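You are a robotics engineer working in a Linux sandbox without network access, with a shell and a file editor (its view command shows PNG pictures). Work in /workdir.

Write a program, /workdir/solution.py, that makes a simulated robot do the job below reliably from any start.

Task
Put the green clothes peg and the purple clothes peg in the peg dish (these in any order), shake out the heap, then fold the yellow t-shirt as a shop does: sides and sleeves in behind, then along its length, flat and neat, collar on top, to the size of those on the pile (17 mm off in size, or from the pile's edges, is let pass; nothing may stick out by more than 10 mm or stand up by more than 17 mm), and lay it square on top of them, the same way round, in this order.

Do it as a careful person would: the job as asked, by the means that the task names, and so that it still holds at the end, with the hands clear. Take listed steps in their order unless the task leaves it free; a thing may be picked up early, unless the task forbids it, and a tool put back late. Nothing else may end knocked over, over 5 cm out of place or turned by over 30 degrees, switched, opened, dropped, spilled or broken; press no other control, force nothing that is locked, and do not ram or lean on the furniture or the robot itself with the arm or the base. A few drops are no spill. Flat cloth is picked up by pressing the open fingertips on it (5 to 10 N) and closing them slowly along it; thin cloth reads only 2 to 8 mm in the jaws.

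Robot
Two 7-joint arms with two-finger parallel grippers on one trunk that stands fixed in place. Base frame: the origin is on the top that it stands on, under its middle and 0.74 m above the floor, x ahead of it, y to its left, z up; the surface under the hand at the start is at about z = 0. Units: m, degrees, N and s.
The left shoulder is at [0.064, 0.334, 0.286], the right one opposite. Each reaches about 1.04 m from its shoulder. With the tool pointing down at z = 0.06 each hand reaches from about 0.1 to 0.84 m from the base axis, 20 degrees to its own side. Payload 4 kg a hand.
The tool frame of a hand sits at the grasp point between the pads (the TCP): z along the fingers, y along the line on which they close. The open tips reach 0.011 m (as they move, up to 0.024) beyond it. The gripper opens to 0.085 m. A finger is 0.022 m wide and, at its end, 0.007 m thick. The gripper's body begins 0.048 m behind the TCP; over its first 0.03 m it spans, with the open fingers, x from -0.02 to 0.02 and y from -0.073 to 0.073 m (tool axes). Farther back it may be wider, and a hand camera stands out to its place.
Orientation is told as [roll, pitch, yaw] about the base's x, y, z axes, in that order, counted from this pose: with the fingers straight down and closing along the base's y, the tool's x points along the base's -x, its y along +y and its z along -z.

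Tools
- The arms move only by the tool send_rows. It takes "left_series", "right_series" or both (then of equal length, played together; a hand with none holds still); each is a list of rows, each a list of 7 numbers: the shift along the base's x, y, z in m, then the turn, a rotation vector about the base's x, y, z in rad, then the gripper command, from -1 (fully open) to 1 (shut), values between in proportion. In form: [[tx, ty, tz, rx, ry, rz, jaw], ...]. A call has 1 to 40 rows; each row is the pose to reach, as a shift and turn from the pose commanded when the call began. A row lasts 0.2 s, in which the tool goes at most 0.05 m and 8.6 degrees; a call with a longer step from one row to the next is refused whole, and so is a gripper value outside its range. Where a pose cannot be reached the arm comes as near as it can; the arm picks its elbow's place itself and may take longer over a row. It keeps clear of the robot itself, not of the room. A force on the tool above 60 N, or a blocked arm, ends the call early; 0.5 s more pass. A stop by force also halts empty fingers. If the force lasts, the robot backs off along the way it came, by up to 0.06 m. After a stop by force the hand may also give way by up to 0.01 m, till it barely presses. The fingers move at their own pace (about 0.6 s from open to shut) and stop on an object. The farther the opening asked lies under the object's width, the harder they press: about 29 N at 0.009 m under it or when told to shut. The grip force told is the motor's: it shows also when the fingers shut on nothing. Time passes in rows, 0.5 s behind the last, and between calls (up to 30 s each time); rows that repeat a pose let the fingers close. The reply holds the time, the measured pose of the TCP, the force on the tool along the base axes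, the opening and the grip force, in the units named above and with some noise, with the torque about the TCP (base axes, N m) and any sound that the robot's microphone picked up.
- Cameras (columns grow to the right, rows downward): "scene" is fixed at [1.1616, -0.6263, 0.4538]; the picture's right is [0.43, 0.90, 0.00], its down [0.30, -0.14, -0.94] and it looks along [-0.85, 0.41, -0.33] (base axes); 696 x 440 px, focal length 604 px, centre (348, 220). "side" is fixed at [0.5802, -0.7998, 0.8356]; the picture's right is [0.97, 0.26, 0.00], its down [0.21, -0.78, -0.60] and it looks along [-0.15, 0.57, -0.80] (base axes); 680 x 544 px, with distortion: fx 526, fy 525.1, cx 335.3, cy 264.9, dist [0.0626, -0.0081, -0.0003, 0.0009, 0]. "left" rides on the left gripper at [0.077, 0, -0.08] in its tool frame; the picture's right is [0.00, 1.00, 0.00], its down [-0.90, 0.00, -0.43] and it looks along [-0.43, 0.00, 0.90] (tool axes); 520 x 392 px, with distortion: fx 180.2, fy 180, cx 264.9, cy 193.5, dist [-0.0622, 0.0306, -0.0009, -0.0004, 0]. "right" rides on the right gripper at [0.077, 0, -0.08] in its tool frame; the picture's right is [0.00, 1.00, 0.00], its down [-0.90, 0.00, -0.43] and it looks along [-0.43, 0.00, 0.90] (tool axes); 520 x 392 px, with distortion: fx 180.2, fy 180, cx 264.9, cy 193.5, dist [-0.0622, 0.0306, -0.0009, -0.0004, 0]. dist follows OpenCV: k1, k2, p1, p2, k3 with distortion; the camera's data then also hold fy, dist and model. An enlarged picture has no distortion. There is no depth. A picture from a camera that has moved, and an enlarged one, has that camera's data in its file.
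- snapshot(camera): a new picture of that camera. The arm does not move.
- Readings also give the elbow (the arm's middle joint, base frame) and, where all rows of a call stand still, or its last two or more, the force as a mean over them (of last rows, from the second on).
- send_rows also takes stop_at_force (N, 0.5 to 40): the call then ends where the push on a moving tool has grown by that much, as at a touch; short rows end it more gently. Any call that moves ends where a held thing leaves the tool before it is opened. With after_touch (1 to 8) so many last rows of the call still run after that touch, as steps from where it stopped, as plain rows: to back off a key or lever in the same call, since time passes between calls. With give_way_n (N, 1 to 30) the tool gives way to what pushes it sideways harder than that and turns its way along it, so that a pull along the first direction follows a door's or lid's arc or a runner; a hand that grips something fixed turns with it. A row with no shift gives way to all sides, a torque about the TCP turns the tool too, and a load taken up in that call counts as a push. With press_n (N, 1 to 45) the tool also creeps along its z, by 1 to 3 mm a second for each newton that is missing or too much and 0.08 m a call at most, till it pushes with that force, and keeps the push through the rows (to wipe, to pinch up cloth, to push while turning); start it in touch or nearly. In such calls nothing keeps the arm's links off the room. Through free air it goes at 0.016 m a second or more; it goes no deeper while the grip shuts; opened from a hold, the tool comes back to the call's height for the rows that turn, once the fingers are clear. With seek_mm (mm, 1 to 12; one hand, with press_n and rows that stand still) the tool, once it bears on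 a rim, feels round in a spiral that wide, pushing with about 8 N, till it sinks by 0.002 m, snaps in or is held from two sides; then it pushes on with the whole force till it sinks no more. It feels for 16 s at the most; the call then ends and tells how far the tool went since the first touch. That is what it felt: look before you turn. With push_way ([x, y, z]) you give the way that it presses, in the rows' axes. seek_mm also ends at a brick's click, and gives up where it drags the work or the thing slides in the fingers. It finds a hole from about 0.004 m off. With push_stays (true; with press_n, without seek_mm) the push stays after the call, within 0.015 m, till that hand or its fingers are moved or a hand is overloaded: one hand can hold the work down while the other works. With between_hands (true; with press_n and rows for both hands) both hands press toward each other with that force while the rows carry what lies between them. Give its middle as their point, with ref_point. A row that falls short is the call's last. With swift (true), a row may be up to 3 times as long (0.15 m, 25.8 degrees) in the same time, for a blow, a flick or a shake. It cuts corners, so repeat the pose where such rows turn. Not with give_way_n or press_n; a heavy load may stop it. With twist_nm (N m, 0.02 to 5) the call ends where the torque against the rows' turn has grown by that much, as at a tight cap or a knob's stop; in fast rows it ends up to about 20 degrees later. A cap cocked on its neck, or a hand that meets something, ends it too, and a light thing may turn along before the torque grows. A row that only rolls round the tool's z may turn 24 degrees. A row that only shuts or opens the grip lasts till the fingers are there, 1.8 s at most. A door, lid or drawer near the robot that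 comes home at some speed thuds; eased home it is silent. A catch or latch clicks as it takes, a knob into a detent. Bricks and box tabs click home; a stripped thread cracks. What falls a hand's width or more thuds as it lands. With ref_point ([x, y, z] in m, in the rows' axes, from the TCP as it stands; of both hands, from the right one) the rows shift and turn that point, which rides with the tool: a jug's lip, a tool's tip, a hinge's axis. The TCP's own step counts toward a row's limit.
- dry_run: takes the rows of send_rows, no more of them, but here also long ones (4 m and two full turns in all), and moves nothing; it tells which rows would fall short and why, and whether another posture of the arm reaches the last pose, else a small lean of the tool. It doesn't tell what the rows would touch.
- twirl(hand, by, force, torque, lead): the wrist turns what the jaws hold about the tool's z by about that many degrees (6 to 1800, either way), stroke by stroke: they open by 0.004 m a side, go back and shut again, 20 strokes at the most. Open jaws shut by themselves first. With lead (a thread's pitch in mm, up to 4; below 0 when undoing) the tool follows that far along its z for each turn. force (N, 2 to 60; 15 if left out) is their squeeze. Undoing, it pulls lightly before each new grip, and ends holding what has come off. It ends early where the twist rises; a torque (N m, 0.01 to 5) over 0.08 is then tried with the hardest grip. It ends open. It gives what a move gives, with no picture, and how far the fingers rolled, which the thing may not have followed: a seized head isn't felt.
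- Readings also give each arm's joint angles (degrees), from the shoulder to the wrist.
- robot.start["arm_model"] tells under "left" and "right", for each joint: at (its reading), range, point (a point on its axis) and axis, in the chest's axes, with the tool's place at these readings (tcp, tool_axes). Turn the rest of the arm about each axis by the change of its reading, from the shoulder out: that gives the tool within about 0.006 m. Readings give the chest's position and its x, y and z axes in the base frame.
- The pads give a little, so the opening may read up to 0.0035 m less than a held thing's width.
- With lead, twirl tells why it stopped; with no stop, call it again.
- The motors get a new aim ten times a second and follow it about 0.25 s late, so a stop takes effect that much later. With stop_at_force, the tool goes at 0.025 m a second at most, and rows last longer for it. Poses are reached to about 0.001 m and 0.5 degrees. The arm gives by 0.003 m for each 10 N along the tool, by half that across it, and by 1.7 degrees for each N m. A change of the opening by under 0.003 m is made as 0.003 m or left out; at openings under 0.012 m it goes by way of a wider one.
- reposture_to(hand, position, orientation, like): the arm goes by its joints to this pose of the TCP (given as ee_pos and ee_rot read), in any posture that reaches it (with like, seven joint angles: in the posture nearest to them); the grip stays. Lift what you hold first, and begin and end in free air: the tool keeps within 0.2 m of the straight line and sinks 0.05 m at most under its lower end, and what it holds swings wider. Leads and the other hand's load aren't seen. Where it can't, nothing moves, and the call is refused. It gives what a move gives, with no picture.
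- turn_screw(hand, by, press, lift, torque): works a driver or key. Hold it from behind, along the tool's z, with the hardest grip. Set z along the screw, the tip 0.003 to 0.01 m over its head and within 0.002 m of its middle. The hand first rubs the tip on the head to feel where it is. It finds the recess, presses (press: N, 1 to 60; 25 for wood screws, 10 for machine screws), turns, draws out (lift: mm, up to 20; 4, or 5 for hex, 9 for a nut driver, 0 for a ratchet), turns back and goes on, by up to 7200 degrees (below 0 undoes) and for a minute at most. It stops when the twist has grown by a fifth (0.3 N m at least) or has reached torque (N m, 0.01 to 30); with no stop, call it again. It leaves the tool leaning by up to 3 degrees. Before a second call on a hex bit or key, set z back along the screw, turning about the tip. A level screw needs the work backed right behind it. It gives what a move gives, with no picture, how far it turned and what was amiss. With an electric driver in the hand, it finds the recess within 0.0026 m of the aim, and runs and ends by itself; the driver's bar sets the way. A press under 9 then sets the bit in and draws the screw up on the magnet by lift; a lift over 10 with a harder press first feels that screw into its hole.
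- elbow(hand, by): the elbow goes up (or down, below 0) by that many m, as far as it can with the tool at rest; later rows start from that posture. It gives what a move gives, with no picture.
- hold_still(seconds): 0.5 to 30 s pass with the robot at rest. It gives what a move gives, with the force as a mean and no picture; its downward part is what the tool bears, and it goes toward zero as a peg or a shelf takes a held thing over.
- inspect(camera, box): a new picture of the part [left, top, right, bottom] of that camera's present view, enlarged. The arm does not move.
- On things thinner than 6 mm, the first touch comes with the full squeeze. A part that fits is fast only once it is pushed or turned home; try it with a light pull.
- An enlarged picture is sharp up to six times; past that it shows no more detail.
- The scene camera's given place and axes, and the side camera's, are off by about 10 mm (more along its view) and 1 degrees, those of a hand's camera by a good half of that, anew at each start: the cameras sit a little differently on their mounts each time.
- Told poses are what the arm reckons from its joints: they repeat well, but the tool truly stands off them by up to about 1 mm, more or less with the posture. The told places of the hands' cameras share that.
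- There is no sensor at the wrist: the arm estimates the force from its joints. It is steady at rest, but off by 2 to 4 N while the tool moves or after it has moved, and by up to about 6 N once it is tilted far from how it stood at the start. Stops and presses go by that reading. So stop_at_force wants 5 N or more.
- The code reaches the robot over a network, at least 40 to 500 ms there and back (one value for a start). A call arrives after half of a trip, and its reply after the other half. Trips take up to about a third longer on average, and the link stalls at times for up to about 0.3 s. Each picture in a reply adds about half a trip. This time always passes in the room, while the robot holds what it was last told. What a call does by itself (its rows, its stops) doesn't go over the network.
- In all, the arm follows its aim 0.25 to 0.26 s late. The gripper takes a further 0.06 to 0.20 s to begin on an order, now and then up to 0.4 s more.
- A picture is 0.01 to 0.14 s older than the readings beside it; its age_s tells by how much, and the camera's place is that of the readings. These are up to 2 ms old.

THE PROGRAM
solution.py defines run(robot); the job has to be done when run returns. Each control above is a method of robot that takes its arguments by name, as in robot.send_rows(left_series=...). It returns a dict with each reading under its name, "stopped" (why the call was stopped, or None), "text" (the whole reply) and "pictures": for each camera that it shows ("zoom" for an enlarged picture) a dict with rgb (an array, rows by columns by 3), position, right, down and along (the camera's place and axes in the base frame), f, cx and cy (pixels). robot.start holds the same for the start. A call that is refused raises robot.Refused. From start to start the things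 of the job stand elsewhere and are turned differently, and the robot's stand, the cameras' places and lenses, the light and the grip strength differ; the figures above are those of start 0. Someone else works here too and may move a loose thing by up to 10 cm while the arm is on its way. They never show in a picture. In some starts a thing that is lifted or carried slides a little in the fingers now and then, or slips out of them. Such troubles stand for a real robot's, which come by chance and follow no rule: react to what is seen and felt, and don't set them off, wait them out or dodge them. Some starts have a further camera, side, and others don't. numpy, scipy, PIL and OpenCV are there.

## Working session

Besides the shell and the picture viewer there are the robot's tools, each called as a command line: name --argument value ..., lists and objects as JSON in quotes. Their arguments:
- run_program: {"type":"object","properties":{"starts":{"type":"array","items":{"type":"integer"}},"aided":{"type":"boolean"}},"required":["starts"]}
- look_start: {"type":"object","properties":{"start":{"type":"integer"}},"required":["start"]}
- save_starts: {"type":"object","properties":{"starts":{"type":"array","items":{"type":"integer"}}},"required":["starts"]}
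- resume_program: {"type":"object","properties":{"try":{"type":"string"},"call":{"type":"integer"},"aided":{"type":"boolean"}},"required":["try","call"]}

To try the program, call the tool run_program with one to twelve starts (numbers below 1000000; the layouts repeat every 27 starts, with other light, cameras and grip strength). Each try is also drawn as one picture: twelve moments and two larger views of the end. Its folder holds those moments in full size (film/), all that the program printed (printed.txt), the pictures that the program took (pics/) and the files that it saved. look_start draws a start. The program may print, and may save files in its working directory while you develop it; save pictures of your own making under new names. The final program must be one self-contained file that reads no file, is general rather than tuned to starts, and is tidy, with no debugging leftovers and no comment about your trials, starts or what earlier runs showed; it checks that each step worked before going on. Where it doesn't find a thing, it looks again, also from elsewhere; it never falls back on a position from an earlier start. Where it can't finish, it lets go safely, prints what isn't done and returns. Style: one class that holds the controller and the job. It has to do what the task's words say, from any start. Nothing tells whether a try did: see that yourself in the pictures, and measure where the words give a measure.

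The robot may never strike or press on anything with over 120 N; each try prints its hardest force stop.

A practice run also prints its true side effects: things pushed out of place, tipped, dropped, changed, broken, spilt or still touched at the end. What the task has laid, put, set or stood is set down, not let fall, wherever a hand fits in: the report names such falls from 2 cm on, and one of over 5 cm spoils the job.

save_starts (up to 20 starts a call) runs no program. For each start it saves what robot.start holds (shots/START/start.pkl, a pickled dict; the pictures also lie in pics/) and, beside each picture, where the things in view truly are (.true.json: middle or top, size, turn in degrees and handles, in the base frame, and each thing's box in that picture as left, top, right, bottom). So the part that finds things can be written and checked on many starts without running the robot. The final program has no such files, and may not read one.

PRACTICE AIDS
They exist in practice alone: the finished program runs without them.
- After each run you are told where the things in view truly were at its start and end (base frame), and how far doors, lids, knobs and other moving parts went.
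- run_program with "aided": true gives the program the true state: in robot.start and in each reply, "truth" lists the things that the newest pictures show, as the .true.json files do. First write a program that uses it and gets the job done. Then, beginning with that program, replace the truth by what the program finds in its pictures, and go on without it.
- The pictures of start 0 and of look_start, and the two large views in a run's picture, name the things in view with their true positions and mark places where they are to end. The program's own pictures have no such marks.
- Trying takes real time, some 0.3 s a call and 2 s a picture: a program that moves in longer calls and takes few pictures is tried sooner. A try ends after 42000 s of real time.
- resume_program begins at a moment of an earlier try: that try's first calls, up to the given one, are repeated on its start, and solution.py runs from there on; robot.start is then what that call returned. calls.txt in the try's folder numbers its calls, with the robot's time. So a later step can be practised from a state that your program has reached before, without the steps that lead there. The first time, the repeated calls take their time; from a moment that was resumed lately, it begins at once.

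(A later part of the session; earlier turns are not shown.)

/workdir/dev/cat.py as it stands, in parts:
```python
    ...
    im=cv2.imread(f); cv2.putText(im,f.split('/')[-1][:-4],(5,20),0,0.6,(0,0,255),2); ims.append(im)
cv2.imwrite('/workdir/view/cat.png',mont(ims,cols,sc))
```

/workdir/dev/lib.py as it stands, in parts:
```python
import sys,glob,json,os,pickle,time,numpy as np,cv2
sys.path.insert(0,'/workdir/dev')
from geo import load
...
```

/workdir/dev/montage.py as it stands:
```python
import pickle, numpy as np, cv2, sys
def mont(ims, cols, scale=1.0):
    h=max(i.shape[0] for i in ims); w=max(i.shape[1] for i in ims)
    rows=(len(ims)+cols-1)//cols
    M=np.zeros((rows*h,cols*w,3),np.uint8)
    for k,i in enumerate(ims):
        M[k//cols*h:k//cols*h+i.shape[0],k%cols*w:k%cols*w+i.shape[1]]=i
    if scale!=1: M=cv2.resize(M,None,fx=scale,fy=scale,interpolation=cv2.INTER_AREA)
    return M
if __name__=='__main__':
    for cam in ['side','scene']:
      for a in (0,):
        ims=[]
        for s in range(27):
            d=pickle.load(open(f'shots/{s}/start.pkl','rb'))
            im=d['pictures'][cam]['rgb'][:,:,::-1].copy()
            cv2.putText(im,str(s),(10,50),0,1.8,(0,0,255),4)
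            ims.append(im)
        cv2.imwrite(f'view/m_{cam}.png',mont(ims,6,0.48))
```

run_program --starts '[16,49,65,94,113,160]' --aided true

```text
start 16: the program ran to its end; ended at 547 s after 320 calls; force stops 0; side effects: none; picture: runs/012_start16/film.png
truly, at the start (base frame, m): green clothes peg middle [0.142, -0.53, 0.018], turned 147.0 degrees; peg dish top [0.261, -0.613, 0.016], turned 140.0 degrees; purple clothes peg middle [0.183, -0.547, 0.021], turned -40.0 degrees; yellow t-shirt middle [0.543, -0.145, 0.032], its own corners (two of the hem, then the upper outer ends) [[0.497, -0.211, 0.001], [0.536, -0.149, 0.001], [0.651, -0.167, 0.001], [0.448, -0.141, 0.001]], the middle of its top edge [0.612, -0.093, 0.005], 20% lying open; peg dish middle [0.261, -0.613, 0.027], turned -40.0 degrees
truly, at the end (base frame, m): green clothes peg middle [0.27, -0.594, 0.022], turned 147.0 degrees; peg dish top [0.262, -0.61, 0.016], turned 139.0 degrees; purple clothes peg middle [0.255, -0.622, 0.025], turned 49.0 degrees; yellow t-shirt middle [0.291, -0.001, 0.007], its own corners (two of the hem, then the upper outer ends) [[0.28, -0.227, 0.009], [0.206, -0.203, 0.021], [0.253, 0.103, 0.022], [0.342, 0.058, 0.023]], the middle of its top edge [0.338, 0.187, 0.002], 53% lying open; folded blue t-shirt middle [0.335, -0.438, 0.043], turned -39.0 degrees; folded red t-shirt middle [0.338, -0.428, 0.022], turned -41.0 degrees; laundry board middle [0.301, -0.477, 0.006], turned -40.0 degrees
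Not done: the shirt cannot be folded along its length
took 6838 s ....................................................................................................................................................................................................................................................................................................................................................................................................................................................................................................................................................................................................................................................................................................................................................................................................................................................................................................................................................................................................................................................................................................................................................................................................................................................................................................................................................

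start 49: the program ran to its end; ended at 486 s after 279 calls; force stops 0; side effects: none; picture: runs/012_start49/film.png
truly, at the start (base frame, m): green clothes peg middle [0.496, -0.31, 0.018], turned 56.0 degrees; peg dish top [0.656, -0.328, 0.016], turned 178.0 degrees; purple clothes peg middle [0.554, -0.325, 0.021], turned -2.0 degrees; yellow t-shirt middle [0.541, 0.247, 0.032], its own corners (two of the hem, then the upper outer ends) [[0.525, 0.169, 0.001], [0.536, 0.241, 0.001], [0.649, 0.269, 0.001], [0.452, 0.214, 0.001]], the middle of its top edge [0.585, 0.322, 0.005], 21% lying open; folded blue t-shirt middle [0.607, -0.145, 0.043], turned -1.0 degrees; laundry board middle [0.603, -0.197, 0.006], turned -2.0 degrees; folded red t-shirt middle [0.607, -0.138, 0.022], turned -3.0 degrees; peg dish middle [0.656, -0.328, 0.027], turned -2.0 degrees
truly, at the end (base frame, m): green clothes peg middle [0.654, -0.35, 0.022], turned -169.0 degrees; peg dish top [0.656, -0.33, 0.016], turned 178.0 degrees; purple clothes peg middle [0.656, -0.315, 0.025], turned 88.0 degrees; yellow t-shirt middle [0.299, 0.012, 0.006], its own corners (two of the hem, then the upper outer ends) [[0.381, -0.24, 0.004], [0.14, -0.153, 0.002], [0.172, 0.139, 0.001], [0.464, 0.058, 0.001]], the middle of its top edge [0.343, 0.199, 0.002], 90% lying open; laundry board middle [0.603, -0.197, 0.006], turned -2.0 degrees; folded blue t-shirt middle [0.607, -0.145, 0.043], turned -1.0 degrees; folded red t-shirt middle [0.607, -0.138, 0.022], turned -3.0 degrees; peg dish middle [0.656, -0.33, 0.027], turned -2.0 degrees
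Not done: the shirt does not lie flat
took 6722 s ....................................................................................................................................................................................................................................................................................................................................................................................................................................................................................................................................................................................................................................................................................................................................................................................................................................................................................................................................................................................................................................................................................................................................................................................................................................................................................................................................................

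start 65: the program ran to its end; ended at 436 s after 259 calls; force stops 0; side effects: none; picture: runs/012_start65/film.png
truly, at the start (base frame, m): green clothes peg middle [0.4, -0.311, 0.018], turned -143.0 degrees; peg dish top [0.56, -0.336, 0.016], turned 175.0 degrees; purple clothes peg middle [0.459, -0.328, 0.021], turned -5.0 degrees; yellow t-shirt middle [0.402, 0.225, 0.032], its own corners (two of the hem, then the upper outer ends) [[0.422, 0.148, 0.001], [0.4, 0.218, 0.001], [0.49, 0.293, 0.001], [0.337, 0.156, 0.001]], the middle of its top edge [0.409, 0.312, 0.005], 20% lying open; peg dish middle [0.56, -0.336, 0.027], turned -5.0 degrees; laundry board middle [0.514, -0.202, 0.006], turned -5.0 degrees; folded blue t-shirt middle [0.52, -0.151, 0.043], turned -4.0 degrees; folded red t-shirt middle [0.523, -0.144, 0.022], turned -5.0 degrees
truly, at the end (base frame, m): green clothes peg middle [0.562, -0.321, 0.022], turned 58.0 degrees; peg dish top [0.56, -0.339, 0.016], turned 176.0 degrees; purple clothes peg middle [0.559, -0.355, 0.025], turned -95.0 degrees; yellow t-shirt middle [0.515, -0.15, 0.065], its own corners (two of the hem, then the upper outer ends) [[0.484, -0.023, 0.053], [0.548, -0.027, 0.054], [0.484, -0.158, 0.065], [0.502, -0.179, 0.068]], the middle of its top edge [0.521, -0.056, 0.06], 29% lying open; folded blue t-shirt middle [0.52, -0.151, 0.043], turned -4.0 degrees; peg dish middle [0.56, -0.339, 0.027], turned -4.0 degrees; laundry board middle [0.514, -0.202, 0.006], turned -5.0 degrees; folded red t-shirt middle [0.523, -0.144, 0.022], turned -5.0 degrees
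took 6214 s ....................................................................................................................................................................................................................................................................................................................................................................................................................................................................................................................................................................................................................................................................................................................................................................................................................................................................................................................................................................................................................................................................................................................................................................................................................................................................................................................................................

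start 94: the program ran to its end; ended at 443 s after 258 calls; force stops 0; side effects: none; picture: runs/012_start94/film.png
truly, at the start (base frame, m): green clothes peg middle [0.606, -0.342, 0.018], turned 154.0 degrees; peg dish top [0.77, -0.314, 0.016], turned -179.0 degrees; purple clothes peg middle [0.688, -0.342, 0.018], turned 152.0 degrees; yellow t-shirt middle [0.663, 0.222, 0.032], its own corners (two of the hem, then the upper outer ends) [[0.683, 0.145, 0.001], [0.661, 0.215, 0.001], [0.751, 0.289, 0.001], [0.598, 0.153, 0.001]], the middle of its top edge [0.67, 0.309, 0.005], 21% lying open; folded blue t-shirt middle [0.711, -0.134, 0.043], turned 2.0 degrees; laundry board middle [0.71, -0.185, 0.006], turned 1.0 degrees; folded red t-shirt middle [0.708, -0.124, 0.022], turned 1.0 degrees; peg dish middle [0.77, -0.314, 0.027], turned 1.0 degrees
truly, at the end (base frame, m): green clothes peg middle [0.768, -0.329, 0.022], turned -117.0 degrees; peg dish top [0.77, -0.31, 0.016], turned -178.0 degrees; purple clothes peg middle [0.768, -0.297, 0.022], turned -117.0 degrees; yellow t-shirt middle [0.44, 0.089, 0.007], its own corners (two of the hem, then the upper outer ends) [[0.569, 0.267, 0.015], [0.617, 0.214, 0.006], [0.34, 0.041, 0.018], [0.379, -0.016, 0.021]], the middle of its top edge [0.308, -0.056, 0.002], 54% lying open
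Not done: the shirt cannot be folded along its length
took 5791 s ....................................................................................................................................................................................................................................................................................................................................................................................................................................................................................................................................................................................................................................................................................................................................................................................................................................................................................................................................................................................................................................................................................................................................................................................................................................................................................................................................................

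start 113: the program ran to its end; ended at 470 s after 254 calls; force stops 0; side effects: none; picture: runs/012_start113/film.png
truly, at the start (base frame, m): green clothes peg middle [0.671, 0.107, 0.021], turned 41.0 degrees; peg dish top [0.786, 0.207, 0.016], turned -139.0 degrees; purple clothes peg middle [0.709, 0.14, 0.021], turned 41.0 degrees; yellow t-shirt middle [0.25, 0.512, 0.032], its own corners (two of the hem, then the upper outer ends) [[0.309, 0.459, 0.001], [0.252, 0.505, 0.001], [0.286, 0.616, 0.001], [0.234, 0.419, 0.001]], the middle of its top edge [0.207, 0.588, 0.005], 21% lying open
truly, at the end (base frame, m): green clothes peg middle [0.792, 0.195, 0.025], turned 132.0 degrees; peg dish top [0.783, 0.21, 0.016], turned -140.0 degrees; purple clothes peg middle [0.775, 0.223, 0.025], turned 130.0 degrees; yellow t-shirt middle [0.645, 0.284, 0.067], its own corners (two of the hem, then the upper outer ends) [[0.536, 0.339, 0.061], [0.587, 0.392, 0.065], [0.624, 0.273, 0.077], [0.627, 0.313, 0.059]], the middle of its top edge [0.588, 0.358, 0.059], 28% lying open; folded blue t-shirt middle [0.629, 0.305, 0.043], turned 43.0 degrees; folded red t-shirt middle [0.622, 0.315, 0.022], turned 40.0 degrees; laundry board middle [0.658, 0.268, 0.006], turned 41.0 degrees
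PEGS the peg dish is not to be found
took 5909 s ....................................................................................................................................................................................................................................................................................................................................................................................................................................................................................................................................................................................................................................................................................................................................................................................................................................................................................................................................................................................................................................................................................................................................................................................................................................................................................................................................................

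start 160: the program ran to its end; ended at 444 s after 242 calls; force stops 0; side effects: none; picture: runs/012_start160/film.png
truly, at the start (base frame, m): green clothes peg middle [0.386, -0.323, 0.021], turned -5.0 degrees; peg dish top [0.537, -0.338, 0.016], turned 175.0 degrees; purple clothes peg middle [0.435, -0.328, 0.021], turned -5.0 degrees; yellow t-shirt middle [0.438, 0.216, 0.032], its own corners (two of the hem, then the upper outer ends) [[0.44, 0.137, 0.001], [0.434, 0.209, 0.001], [0.538, 0.262, 0.001], [0.359, 0.164, 0.001]], the middle of its top edge [0.464, 0.299, 0.005], 21% lying open; folded blue t-shirt middle [0.5, -0.152, 0.043], turned -5.0 degrees; peg dish middle [0.537, -0.338, 0.027], turned -5.0 degrees; laundry board middle [0.492, -0.203, 0.006], turned -5.0 degrees; folded red t-shirt middle [0.503, -0.145, 0.022], turned -6.0 degrees
truly, at the end (base frame, m): green clothes peg middle [0.539, -0.321, 0.025], turned -100.0 degrees; peg dish top [0.537, -0.339, 0.016], turned 175.0 degrees; purple clothes peg middle [0.534, -0.354, 0.025], turned -96.0 degrees; yellow t-shirt middle [0.498, -0.158, 0.065], its own corners (two of the hem, then the upper outer ends) [[0.496, -0.042, 0.056], [0.53, -0.058, 0.059], [0.454, -0.156, 0.08], [0.499, -0.184, 0.058]], the middle of its top edge [0.502, -0.059, 0.063], 28% lying open; folded blue t-shirt middle [0.497, -0.18, 0.043], turned -5.0 degrees; peg dish middle [0.537, -0.339, 0.027], turned -5.0 degrees; laundry board middle [0.492, -0.203, 0.006], turned -5.0 degrees; folded red t-shirt middle [0.503, -0.147, 0.022], turned -6.0 degrees
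took 6212 s ....................................................................................................................................................................................................................................................................................................................................................................................................................................................................................................................................................................................................................................................................................................................................................................................................................................................................................................................................................................................................................................................................................................................................................................................................................................................................................................................................................
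```

```bash
cd /workdir; cat > dev/rev.py <<'E'
"""rev.py run [kinds] [from] [to]: montage of the dev pictures of a try"""
import sys,glob,cv2,numpy as np
sys.path.insert(0,'/workdir/dev')
from montage import mont
def cell(f,w=400,h=330):
    im=cv2.imread(f)
    if f.endswith('_a.jpg'):
        red=(im[...,2]>200)&(im[...,1]<90)&(im[...,0]<90); y,x=np.nonzero(red)
        if len(x): cx,cy=(x.min()+x.max())//2,(y.min()+y.max())//2; r=max(np.ptp(x),np.ptp(y))//2+40; im=cv2.getRectSubPix(im,(int(2*r*w/h),int(2*r)),(float(cx),float(cy)))
    k=min(w/im.shape[1],h/im.shape[0]); im=cv2.resize(im,None,fx=k,fy=k,interpolation=cv2.INTER_AREA); out=np.zeros((h,w,3),'u1'); out[:im.shape[0],:im.shape[1]]=im[:h,:w]
    cv2.putText(out,f.split('/')[-2].split('start')[1]+' '+f.split('/')[-1][2:-4],(3,14),0,.5,(255,255,255),1); return out
def files(run,kinds='a,side,scene',t0=0,t1=9999):
    return [f for f in sorted(glob.glob(f'/workdir/runs/{run}/v_*.jpg')) if f[:-4].split('_')[-1] in kinds.split(',') and float(t0)<=float(f.split('/')[-1].split('_')[1])<=float(t1)]
def out(fs,cols=4,w=400,h=330): cv2.imwrite('/workdir/view/cat.png',mont([cell(f,w,h) for f in fs],cols,1))
if __name__=='__main__':
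    fs=[f for r in sys.argv[1].split(',') for f in files(r,*sys.argv[2:])]; print(len(fs)); out(fs,5 if len(fs)>16 else 4,*((360,300) if len(fs)>16 else (400,330)))
E
ls runs/012_start65 | head -80; grep -v '^\[[0-9]*s t=[0-9.]*\]    ' runs/012_start65/log.txt | grep -v TRUTH | cut -c1-330; python3 dev/rev.py 012_start65 a,side
```

```text
calls.txt
film
film.png
log.txt
pics
printed.txt
solution.py
state_129.pkl
state_157.pkl
state_175.pkl
state_226.pkl
state_267.pkl
state_292.pkl
state_316.pkl
state_367.pkl
state_403.pkl
state_65.pkl
v_0157.4_a.jpg
v_0157.4_scene.jpg
v_0157.4_side.jpg
v_0174.9_a.jpg
v_0174.9_scene.jpg
v_0174.9_side.jpg
v_0203.5_scene.jpg
v_0203.5_side.jpg
v_0225.8_a.jpg
v_0225.8_scene.jpg
v_0225.8_side.jpg
v_0248.6_scene.jpg
v_0248.6_side.jpg
v_0267.3_a.jpg
v_0267.3_scene.jpg
v_0267.3_side.jpg
v_0283.1_scene.jpg
v_0283.1_side.jpg
v_0291.5_a.jpg
v_0291.5_scene.jpg
v_0291.5_side.jpg
v_0306.9_scene.jpg
v_0306.9_side.jpg
v_0316.2_a.jpg
v_0316.2_scene.jpg
v_0316.2_side.jpg
v_0336.4_a.jpg
v_0336.4_scene.jpg
v_0336.4_side.jpg
v_0351.8_scene.jpg
v_0351.8_side.jpg
v_0361.6_a.jpg
v_0361.6_scene.jpg
v_0361.6_side.jpg
v_0387.0_scene.jpg
v_0387.0_side.jpg
v_0389.1_scene.jpg
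v_0389.1_side.jpg
v_0392.1_scene.jpg
v_0392.1_side.jpg
v_0402.8_a.jpg
v_0402.8_scene.jpg
v_0402.8_side.jpg
v_0431.7_a.jpg
v_0431.7_scene.jpg
v_0431.7_side.jpg
[55s t=16.0] survey
[180s t=45.8] calibrated 1708 0.0003789215171483562 {'left': array([ 0.0013, -0.0015, -0.0108, -0.0017, -0.0142, -0.0067]), 'right': array([-0.0096, -0.0002,  0.0013,  0.0018,  0.0007,  0.0006])}
[236s t=59.6] counter [  0.2452  -0.0111 179.5908] [0.8296 0.8703] {'yellow': array([0.41  , 0.2306]), 'blue': array([ 0.5228, -0.1573]), 'green': array([ 0.4012, -0.3093]), 'purple': array([ 0.4591, -0.3275])} {'left': array([151.2734, 140.0039, 118.3984], dtype=float32), 'right': array([149.7969, 142.1562, 125.0103], dtype=flo
[257s t=64.9] pile [ 0.5203 -0.154  87.1959] [0.1829 0.2228] board [ 0.5157 -0.216  86.6981]
[275s t=68.7] dish [  0.5602  -0.337  175.    ] 1.0556351
[298s t=74.4] dish [  0.5602  -0.338  175.    ] 1.0559427
[319s t=79.1] pegs {'green': array([  0.3998,  -0.3115, 146.474 ]), 'purple': array([ 0.4583, -0.3291, 85.4988])} ['green', 'purple']
[319s t=79.1] put green
[374s t=92.3] dish [  0.5602  -0.338  176.    ] 0.79130346
[421s t=101.3] dish [  0.5602  -0.337  175.    ] 1.0552255
[421s t=101.3] pegs {'green': array([  0.5613,  -0.327 , 175.611 ]), 'purple': array([ 0.4588, -0.3296, 85.2944])} ['purple']
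[421s t=101.3] put purple
[493s t=118.6] dish [  0.5602  -0.337  176.    ] 0.79088175
[540s t=128.6] dish [  0.5592  -0.341  175.    ] 1.0555924
[541s t=128.6] pegs {'green': array([  0.5615,  -0.3225, 174.9812]), 'purple': array([  0.559 ,  -0.3576, 175.436 ])} []
[571s t=128.6] sites [(2.02, [0.144, -0.006, 45.0]), (2.94, [0.102, 0.038, 30.0]), (3.56, [0.198, -0.038, 60.0]), (4.06, [0.508, 0.232, -150.0]), (4.22, [0.158, 0.318, -60.0]), (4.38, [0.634, 0.112, 165.0]), (4.41, [0.182, -0.194, 75.0]), (4.47, [0.24, -0.113, 90.0]), (4.82, [0.368, -0.044, 105.0]), (5.21, [0.633, 0.16, -180.0])
[661s t=157.4] shirt [  0.4286   0.3701 225.4931] body [0.1564 0.2419 0.2724] sleeves 0.156661645907941 0.3026514308028711 hem False up False [(2.6, 0.25, 0.205, 103, 115, 0.063), (2.82, 0.272, 0.227, 101, 98, 0.033)]
[667s t=157.4] lay 1.0310777825622348 [array([   0.4849,    0.2836, -139.1774]), array([ 0.3436,  0.156 , 40.8226])] [0.2517 0.17   0.    ]
[700s t=169.3] edge left -0.02765842699466492 -0.028
[702s t=169.3] edge right -0.0018581413368674202 -0.028
[727s t=174.9] shirt [  0.3318   0.2779 300.4592] body [0.0914 0.27   0.2808] sleeves 0.24496049952536386 0.2559453145459434 hem True up False [(2.24, 0.302, 0.207, 98, 96, 0.062), (2.69, 0.25, 0.205, 101, 118, 0.057)]
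[733s t=174.9] lay 5.278719067769365 [array([  0.4874,   0.2865, 242.6182]), array([ 0.3395,  0.2142, -3.4821])] [  0.1704   0.2971 -60.    ]
[869s t=187.4] edge left -0.021438572731954507 -0.024
[894s t=187.4] edge right -0.02525752821258902 -0.024
[1713s t=201.9] span 0.29800000000000004
[2524s t=225.8] shirt [  0.1177   0.4115 294.4421] body [0.0177 0.0886 0.0955] sleeves 0.09082064134357852 0.08351957287233816 hem True up True [(0.68, 0.32, 0.309, 108, 87, 0.156), (2.19, 0.342, 0.294, 56, 103, 0.071)]
[2525s t=225.8] lay 3.2398105997770945 [array([  0.4102,   0.1302, 124.3094]), array([  0.173 ,  -0.0189, 116.1284])] [ 0.1609  0.0109 45.    ]
[2636s t=235.9] edge left -0.024712695177091033 -0.024
[2642s t=235.9] edge right -0.025019377773392384 -0.024
[2867s t=247.7] span 0.298
[3211s t=267.3] shirt [ 0.1288 -0.0265 44.3036] body [0.0022 0.0067 0.0207] sleeves 0.004577418048020854 0.030773568360043288 hem True up False [(0.57, 0.318, 0.311, 99, 101, 0.157), (2.53, 0.306, 0.285, 106, 131, 0.021)]
[3211s t=267.3] fold 0.5420586404105688 [array([  0.0531,   0.0906, -45.6964]), array([  0.2021,   0.3396, -45.6964])]
[3229s t=276.3] edge left -0.02831656025832245 -0.022
[3231s t=276.3] edge right -0.016253659999984224 -0.022
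[3444s t=291.5] side -1 -0.088 [ 0.1275 -0.0318 45.3457] [[-0.0885, 0.155], [-0.0837, 0.1577], [-0.0817, 0.16], [-0.0806, 0.2001], [-0.0816, 0.214], [-0.0783, 0.1426]]
[3444s t=291.5] fold 0.19372274241946122 [array([  0.2397,  -0.1108, 135.3457]), array([  0.4875,   0.0579, 135.3457])]
[3465s t=300.1] edge left -0.02335543061159114 -0.022
[3468s t=300.1] edge right -0.022644070389339178 -0.022
[3984s t=316.2] side 1 0.096 [ 0.1389 -0.0367 50.7738] [[-0.0958, 0.0925], [-0.092, 0.095], [-0.0901, 0.0956], [-0.0892, 0.0922], [-0.0894, 0.0921], [-0.0854, 0.0864]]
[3985s t=316.2] fold 0.770268926886117 [array([  0.3369,   0.3095, 230.7738]), array([  0.4357,   0.2155, 230.7738])]
[4005s t=324.9] edge left -0.03799005270526274 -0.038
[4006s t=324.9] edge right -0.03448029505646506 -0.038
[4334s t=336.4] fold 0.7524271541179741 [array([  0.3388,   0.3118, 230.7738]), array([  0.4391,   0.2197, 230.7738])]
[4358s t=344.4] edge left -0.03939709169434651 -0.038
[4360s t=344.4] edge right -0.03448029505646506 -0.038
[4866s t=366.6] pile [ 0.5204 -0.154  87.0972] [0.1822 0.222 ] board [ 0.5162 -0.2163 86.6981]
[4866s t=366.6] packet [  0.2046   0.0485 233.4193] [0.1944 0.2164] 0.5666859763596657
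[4885s t=371.5] edge left -0.037383372976161455 -0.035
[6003s t=402.8] placed [-0.0004  0.0127] 2.917550873564437 [0.1766 0.2284]
[6205s t=431.7] pressed [-0.0003  0.014 ] 3.630734891092345 [0.1773 0.2293]
28
```

View /workdir/view/cat.png

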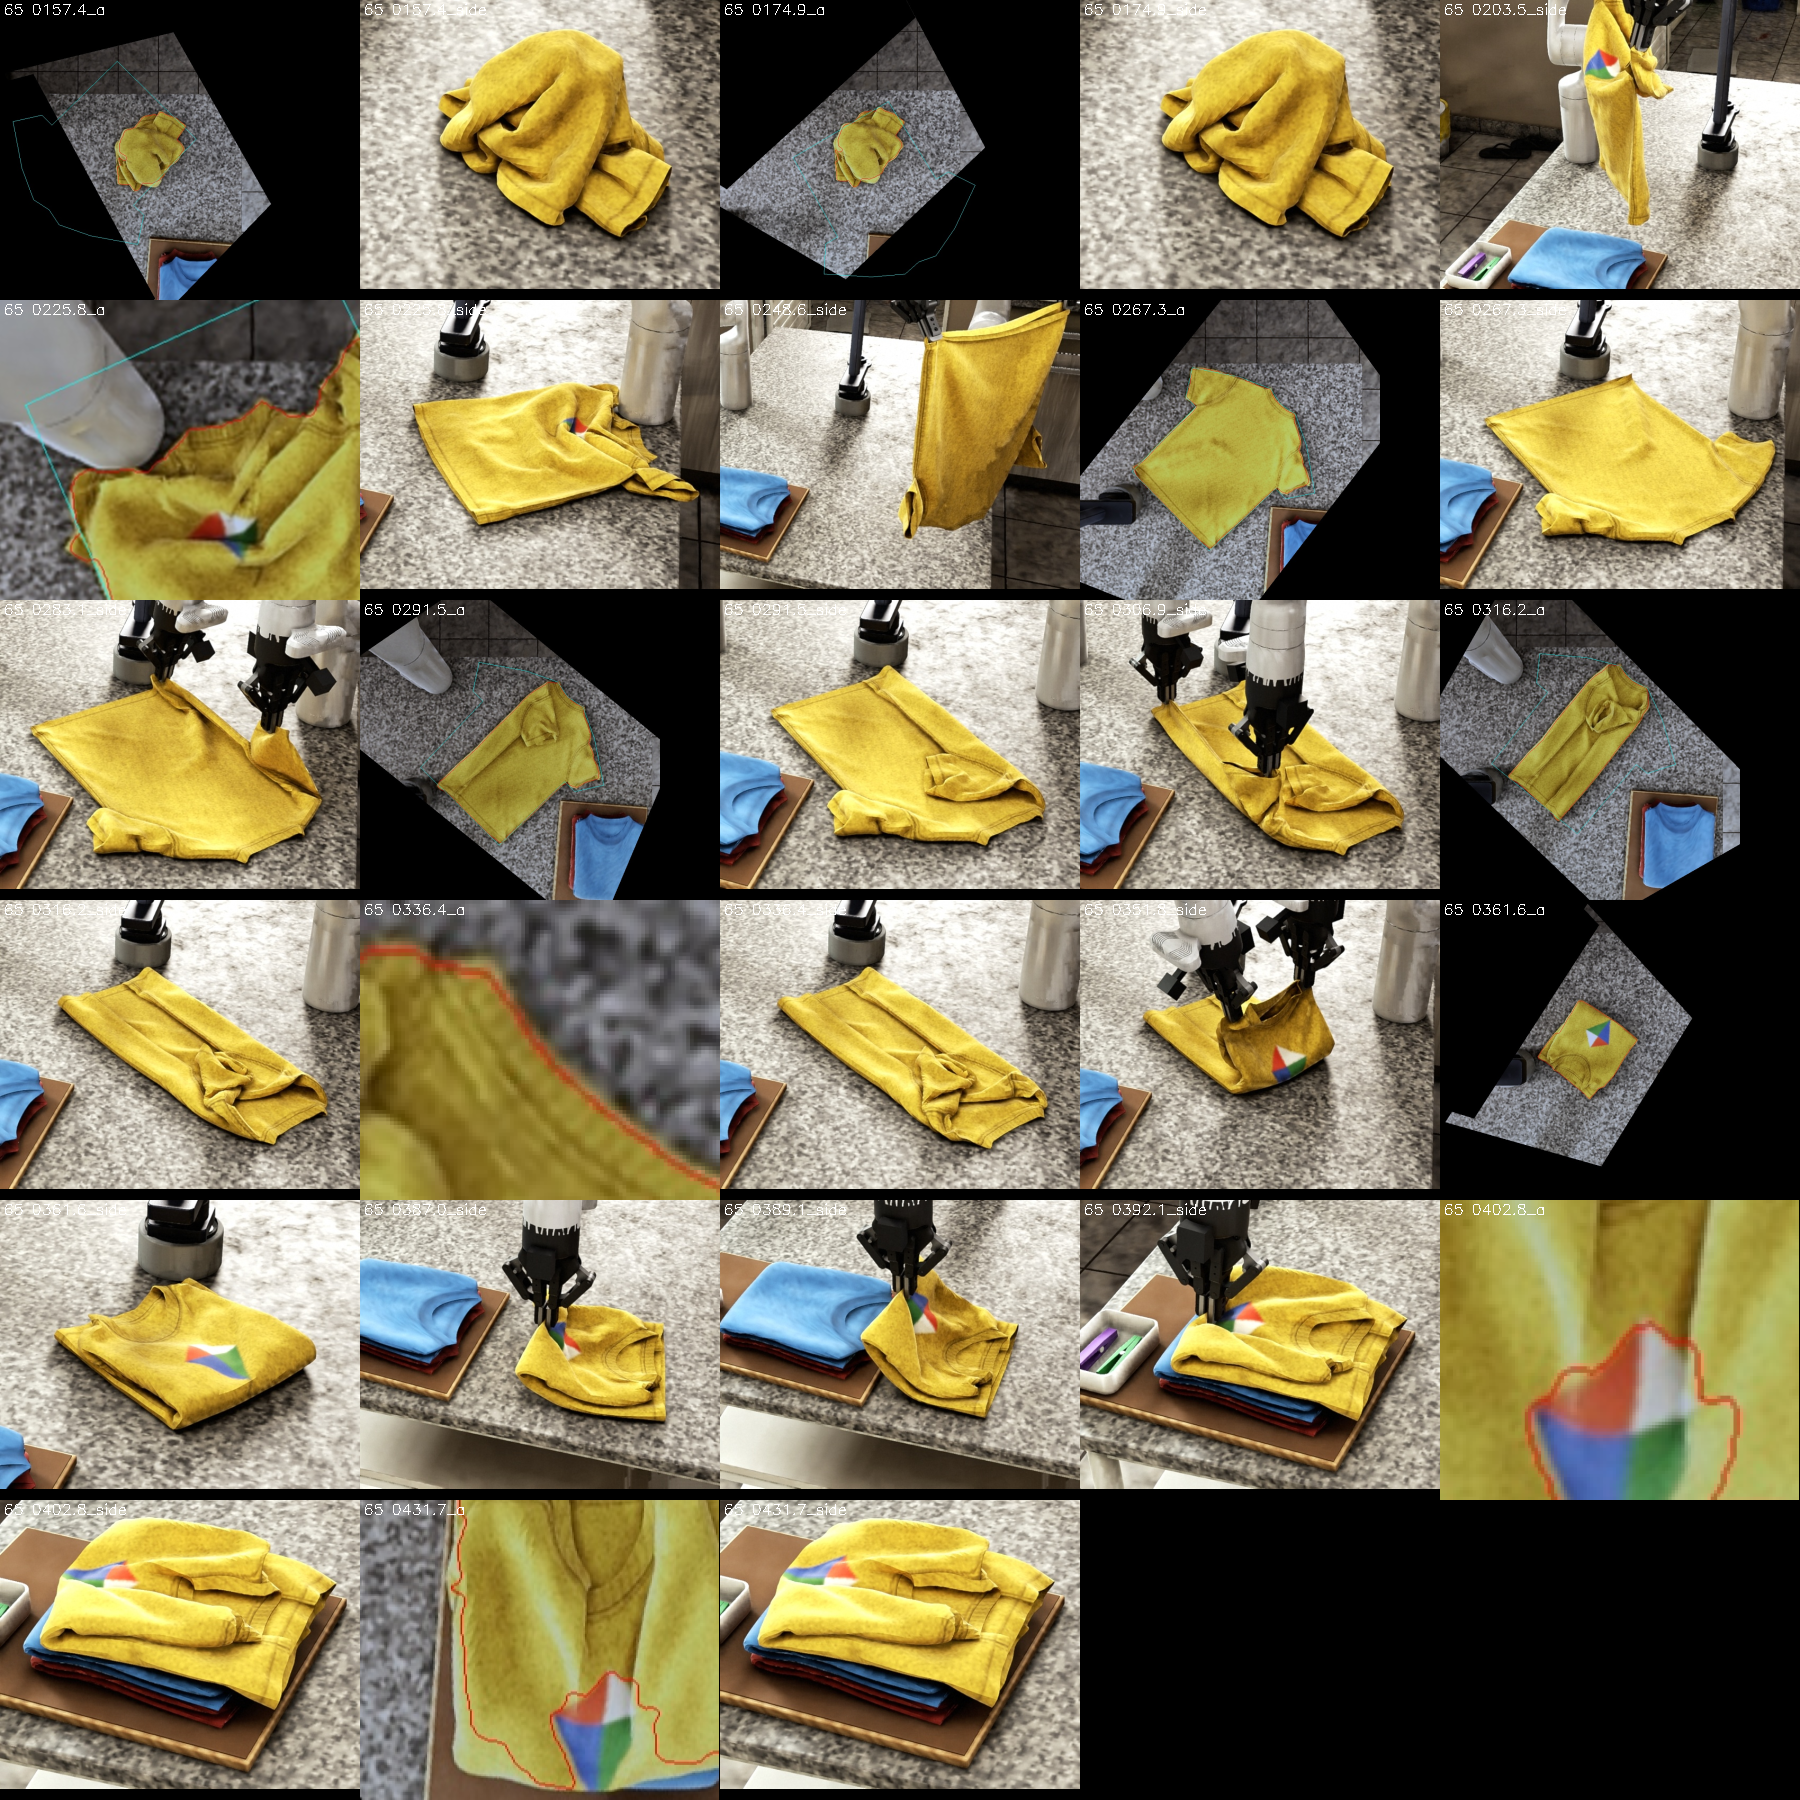

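```bash
cd /workdir; cat > /tmp/fix.py <<'E'
s=open('/workdir/dev/rev.py').read()
s=s.replace("red=(im[...,2]>200)&(im[...,1]<90)&(im[...,0]<90); y,x=np.nonzero(red)","b,g,r=np.moveaxis(np.int32(im),2,0); red=cv2.erode(np.uint8((b<.55*g)&(g>.66*r)&(g>50)),np.ones((9,9)))>0; y,x=np.nonzero(red)")
open('/workdir/dev/rev.py','w').write(s)
E
python3 /tmp/fix.py; cat > dev/lg <<'E'
#!/bin/bash
for r in "$@"; do echo "== $r"; grep -E -v '^\[[0-9]*s t=[0-9.]*\]    ' /workdir/runs/$r/log.txt | grep -E -v 'TRUTH|sites|calibr|survey|counter|\] (dish|pegs|put|pile)' | sed 's/array//g; s/  */ /g' | cut -c1-${W:-210}; grep SHORT /workdir/runs/$r/log.txt | sed 's/  */ /g' | cut -c1-420; done
E
chmod +x dev/lg; dev/lg 012_start113 012_start160; python3 - <<'E'
import sys; sys.path.insert(0,'/workdir/dev')
from rev import *
fs=[]
for r in ('012_start113','012_start160'):
    a=files(r,'a'); s=files(r,'scene'); fs+=a[:10]+s[-5:]
out(fs,6,300,250)
E
```

```text
== 012_start113
[814s t=195.6] shirt [ 0.1666 0.4929 348.4266] body [0.0852 0.2721 0.2819] sleeves 0.23887612866191985 0.26365385088249627 hem False up False [(2.51, 0.278, 0.226, 107, 99, 0.045), (2.66, 0.256, 0.204, 104, 117
[829s t=195.6] lay 2.1952938830682562 [([ 0.2857, 0.6032, -105.778 ]), ([ 0.2377, 0.4193, 74.222 ])] [ 0.34 -0.1383 90. ]
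[902s t=219.3] edge left -0.02692375961766394 -0.028
[905s t=219.3] edge right -0.025417615855447738 -0.028
[1881s t=237.6] span 0.4799999999999999
[2458s t=256.6] shirt [ 0.3121 0.1323 275.3959] body [0.0049 0.1304 0.1361] sleeves 0.06137381150174643 0.06648526411487746 hem True up True [(0.63, 0.318, 0.309, 106, 96, 0.149), (2.33, 0.34, 0.306, 96, 93, 0.
[2459s t=256.6] lay 1.0208832076369534 [([ 0.1715, 0.095 , -85.7642]), ([ 0.4535, 0.1168, -86.6631])] [ 0.5091 -0.1391 135. ]
[2477s t=265.1] edge left -0.022079114075928427 -0.024
[2479s t=265.1] edge right -0.023232620241663438 -0.024
[2677s t=277.9] span 0.298
[2913s t=294.4] shirt [ 0.5331 -0.1591 136.9968] body [0.002 0.0057 0.0099] sleeves 0.011300775252374771 0.03928584463204366 hem True up False [(0.51, 0.31, 0.303, 110, 99, 0.094), (2.44, 0.276, 0.266, 105, 136
[2913s t=294.4] fold 0.019400041368206417 [([ 0.428 , -0.2466, 46.9968]), ([ 0.1531, -0.0912, 46.9968])]
[2936s t=304.0] edge left -0.025391109611483293 -0.022
[2938s t=304.0] edge right -0.021833084198651626 -0.022
[3194s t=320.9] side -1 -0.088 [ 0.5313 -0.1611 136.9132] [[-0.0838, 0.1564], [-0.0835, 0.1574], [-0.0861, 0.1607], [-0.0852, 0.1803], [-0.0785, 0.2058], [-0.0764, 0.1718]]
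[3194s t=320.9] fold 0.0265426092651884 [([ 0.6087, -0.047 , 226.9132]), ([ 0.4054, 0.2065, 226.9132])]
[3207s t=328.4] edge left -0.019929597603260126 -0.022
[3209s t=328.4] edge right -0.023250692945075216 -0.022
[3521s t=344.8] side 1 0.096 [ 0.5228 -0.171 135.2277] [[-0.0716, 0.1136], [-0.0748, 0.1081], [-0.0805, 0.1047], [-0.0851, 0.0989], [-0.083, 0.1013], [-0.0821, 0.0977]]
[3521s t=344.8] fold 0.5085296661188252 [([ 0.2015, 0.069 , 315.2277]), ([ 0.3088, 0.1542, 315.2277])]
[3550s t=354.9] edge left -0.03746231464487452 -0.038
[3553s t=354.9] edge right -0.04031881720830822 -0.038
[4190s t=383.6] packet [ 0.4625 -0.0962 315.3053] [0.1936 0.213 ] 0.6256673826427008
[4211s t=390.1] edge left -0.03749496374743241 -0.035
[5482s t=420.3] placed [ 0.0007 -0.0149] 7.859363962392507 [0.1814 0.2317]
[5900s t=465.9] pressed [ 0.0017 -0.0168] 8.334361079167707 [0.1818 0.2351]
[4810s t=403.2] stack 13 l [0.465, 0.664, 0.06, 0.0, 0.0, 138.505, 0.0] F[-1.9, 0.6, -0.2] g0.0076 SHORT [[0.3775, 0.5894, 0.085]] ['left_joint angles: [-175.4, -68.8, -88.5, 109.8, -69.6, 84.3, 94.7]', 'left hand out of reach, approached as far as the arm can: row 3 (row 3: joint 1 at its end (1 is at the shoulder); short by 0.02 m and 0.0 degrees)', 'right_joint angles: [-10.6, 4.8, -16.9, 93.5, 1.3, 81.9, -6.2]']
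[4847s t=404.1] move 12 l [0.479, 0.655, 0.06, 0.0, 0.0, 131.146, 0.0] F[-2.0, -0.4, -0.3] g0.0076 SHORT [[0.3778, 0.5901, 0.0859]] ['left_joint angles: [-175.5, -68.6, -88.6, 109.6, -69.4, 84.3, 95.0]', 'left hand out of reach, approached as far as the arm can: row 1 (row 1: joint 1 at its end (1 is at the shoulder); short by 0.019 m and 1.0 degrees)', 'right_joint angles: [-10.6, 4.8, -16.9, 93.5, 1.3, 81.9, -6.2]'
[5519s t=428.4] go 22 l [0.612, 0.402, 0.122, -7.601, -9.286, 230.696, 0.0] F[-3.0, 1.1, 1.2] g0.0 r [0.526, 0.297, 0.122, 11.402, 13.928, 230.696, 0.0] F[-0.6, -0.2, -0.8] g0.0 SHORT [[0.617, 0.405, 0.167], [0.5176, 0.2703, 0.1708]] ['left_joint angles: [-175.2, -53.5, -134.6, 59.7, -38.9, 90.4, -12.5]', 'left hand out of reach, approached as far as the arm can: row 21 (row 21: the arm would meet the other arm; shor
== 012_start160
[675s t=161.3] shirt [ 0.3808 0.2766 289.1471] body [0.0894 0.2659 0.2742] sleeves 0.24526137539607518 0.2577726510022406 hem False up False [(3.0, 0.28, 0.228, 112, 98, 0.03), (3.07, 0.254, 0.202, 98, 139, 0.0
[686s t=161.3] lay 1.0298952468359306 [([ 0.5307, 0.2524, -152.2113]), ([ 0.3642, 0.1601, 27.7887])] [0.2617 0.17 0. ]
[726s t=173.8] edge left -0.025942023611930397 -0.028
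[729s t=173.8] edge right -0.029062254262572706 -0.028
[1679s t=190.7] span 0.48
[2278s t=208.7] shirt [ 0.5359 0.1775 181.9672] body [0.0029 0.1233 0.131 ] sleeves 0.05780225672128107 0.06899579018802256 hem True up True [(0.37, 0.31, 0.305, 104, 97, 0.122), (3.4, 0.286, 0.258, 97, 136, 0.
[2278s t=208.7] lay 3.2844822595595233 [([ 0.5067, 0.318 , 181.1084]), ([ 0.5136, 0.0398, 181.5896])] [ 0.1609 0.0109 45. ]
[2300s t=217.1] edge left -0.021995883359297703 -0.024
[2302s t=217.1] edge right -0.025073600960327114 -0.024
[2537s t=228.4] span 0.298
[2836s t=247.0] shirt [ 0.1208 -0.0292 46.862 ] body [0.0021 0.0071 0.0138] sleeves 0.006215820211737956 0.008804128788867114 hem True up False [(0.83, 0.298, 0.292, 125, 92, 0.096), (2.67, 0.324, 0.309, 87, 13
[2836s t=247.0] fold 1.0003866777557497 [([ 0.0369, 0.0732, -43.138 ]), ([ 0.1712, 0.3429, -43.138 ])]
[2856s t=256.7] edge left -0.025350501213705013 -0.022
[2858s t=256.7] edge right -0.019696633851378566 -0.022
[3209s t=299.2] side -1 -0.088 [ 0.12 -0.0326 47.8187] [[-0.0755, 0.1561], [-0.0794, 0.1587], [-0.0817, 0.1604], [-0.0813, 0.2157], [-0.0818, 0.2464], [-0.0818, 0.1781]]
[3210s t=299.2] fold 0.1954914439748074 [([ 0.235 , -0.1084, 137.8187]), ([ 0.5009, 0.0619, 137.8187])]
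[3225s t=307.3] edge left -0.02496220362716673 -0.022
[3227s t=307.3] edge right -0.019034011556548536 -0.022
[3509s t=328.7] side 1 0.096 [ 0.1189 -0.0322 53.0606] [[-0.1081, 0.067], [-0.1055, 0.0746], [-0.1007, 0.0822], [-0.0948, 0.0862], [-0.0926, 0.094], [-0.0903, 0.097]]
[3509s t=328.7] fold 2.1890750173040816 [([ 0.2964, 0.3312, 233.0606]), ([ 0.4045, 0.2486, 233.0606])]
[3542s t=339.8] edge left -0.02880410098737843 -0.03
[3545s t=339.8] edge right -0.03479560978982934 -0.03
[4613s t=364.1] packet [ 0.1689 0.0432 233.6945] [0.1979 0.2149] 0.5840517884888577
[4769s t=369.3] edge left -0.035968700359170803 -0.035
[5961s t=400.4] placed [-0.0015 0.0049] -2.3528152646954936 [0.1939 0.2212]
[6202s t=440.0] pressed [-0.0018 0.006 ] -2.1482153016145844 [0.1944 0.2194]
[3118s t=273.0] go 13 l [0.3, 0.42, 0.34, 0.0, 0.0, 180.0, 0.085] F[0.8, -0.8, 0.6] g0.0851 r [0.323, 0.309, 0.064, 0.0, 0.0, 226.862, 0.0] F[-0.3, 0.3, -3.6] g0.0 SHORT stopped in row 13 (left hand): the arm was blocked (arm near the other arm); the commanded pose is now the measured one [[0.2989, 0.4203, 0.3508], [0.3238, 0.307, 0.1339]] ['left_joint angles: [-85.2, 45.4, -125.4, 104.1, 36.2, 102.6, -40.6]', 'right
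[3163s t=288.3] go 18 l [0.3, 0.42, 0.34, 0.0, 0.0, 180.0, 0.085] F[1.0, -0.6, 0.1] g0.0851 r [0.323, 0.309, 0.064, 0.0, 0.0, 226.862, 0.0] F[1.4, -0.6, -2.8] g0.0 SHORT [[0.3003, 0.4206, 0.3514], [0.3238, 0.309, 0.1056]] ['left_joint angles: [-10.3, -7.9, 9.0, 105.5, 1.2, 82.2, 19.0]', 'right_joint angles: [62.0, 64.2, -18.9, 38.0, 16.9, 77.8, -27.0]', 'right hand out of reach, approached as far as the arm can: row 
[3843s t=347.1] fold 10 l [0.188, 0.187, 0.121, 10.817, 14.387, 143.061, 0.0] F[0.8, 0.3, 0.0] g0.0039 r [0.296, 0.105, 0.12, -14.387, 10.817, 143.061, 0.0] F[2.6, -2.0, -2.1] g0.0021 SHORT [[0.2317, 0.2452, 0.1254], [0.3369, 0.1487, 0.1253]] ['left_joint angles: [-52.8, 29.7, -88.6, 144.9, 39.3, 37.5, -29.8]', 'left hand out of reach, approached as far as the arm can: row 7 (row 7: joint 4 at its end (1 is at the sh
[4244s t=353.9] release 12 l [0.048, 0.0, 0.107, -49.832, -26.34, 143.061, 0.024] F[0.7, -1.9, 2.2] g0.0239 r [0.157, -0.08, 0.099, -31.767, 27.639, 143.061, 0.024] F[2.2, -1.9, -0.9] g0.0239 SHORT stopped in row 6 (left hand): the arm was blocked (arm near the robot's body); the commanded pose is now the measured one [[0.0785, 0.0331, 0.0428], [0.1871, -0.0607, 0.0386]] ['left_joint angles: [16.0, 55.7, -59.2, 136.3
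```

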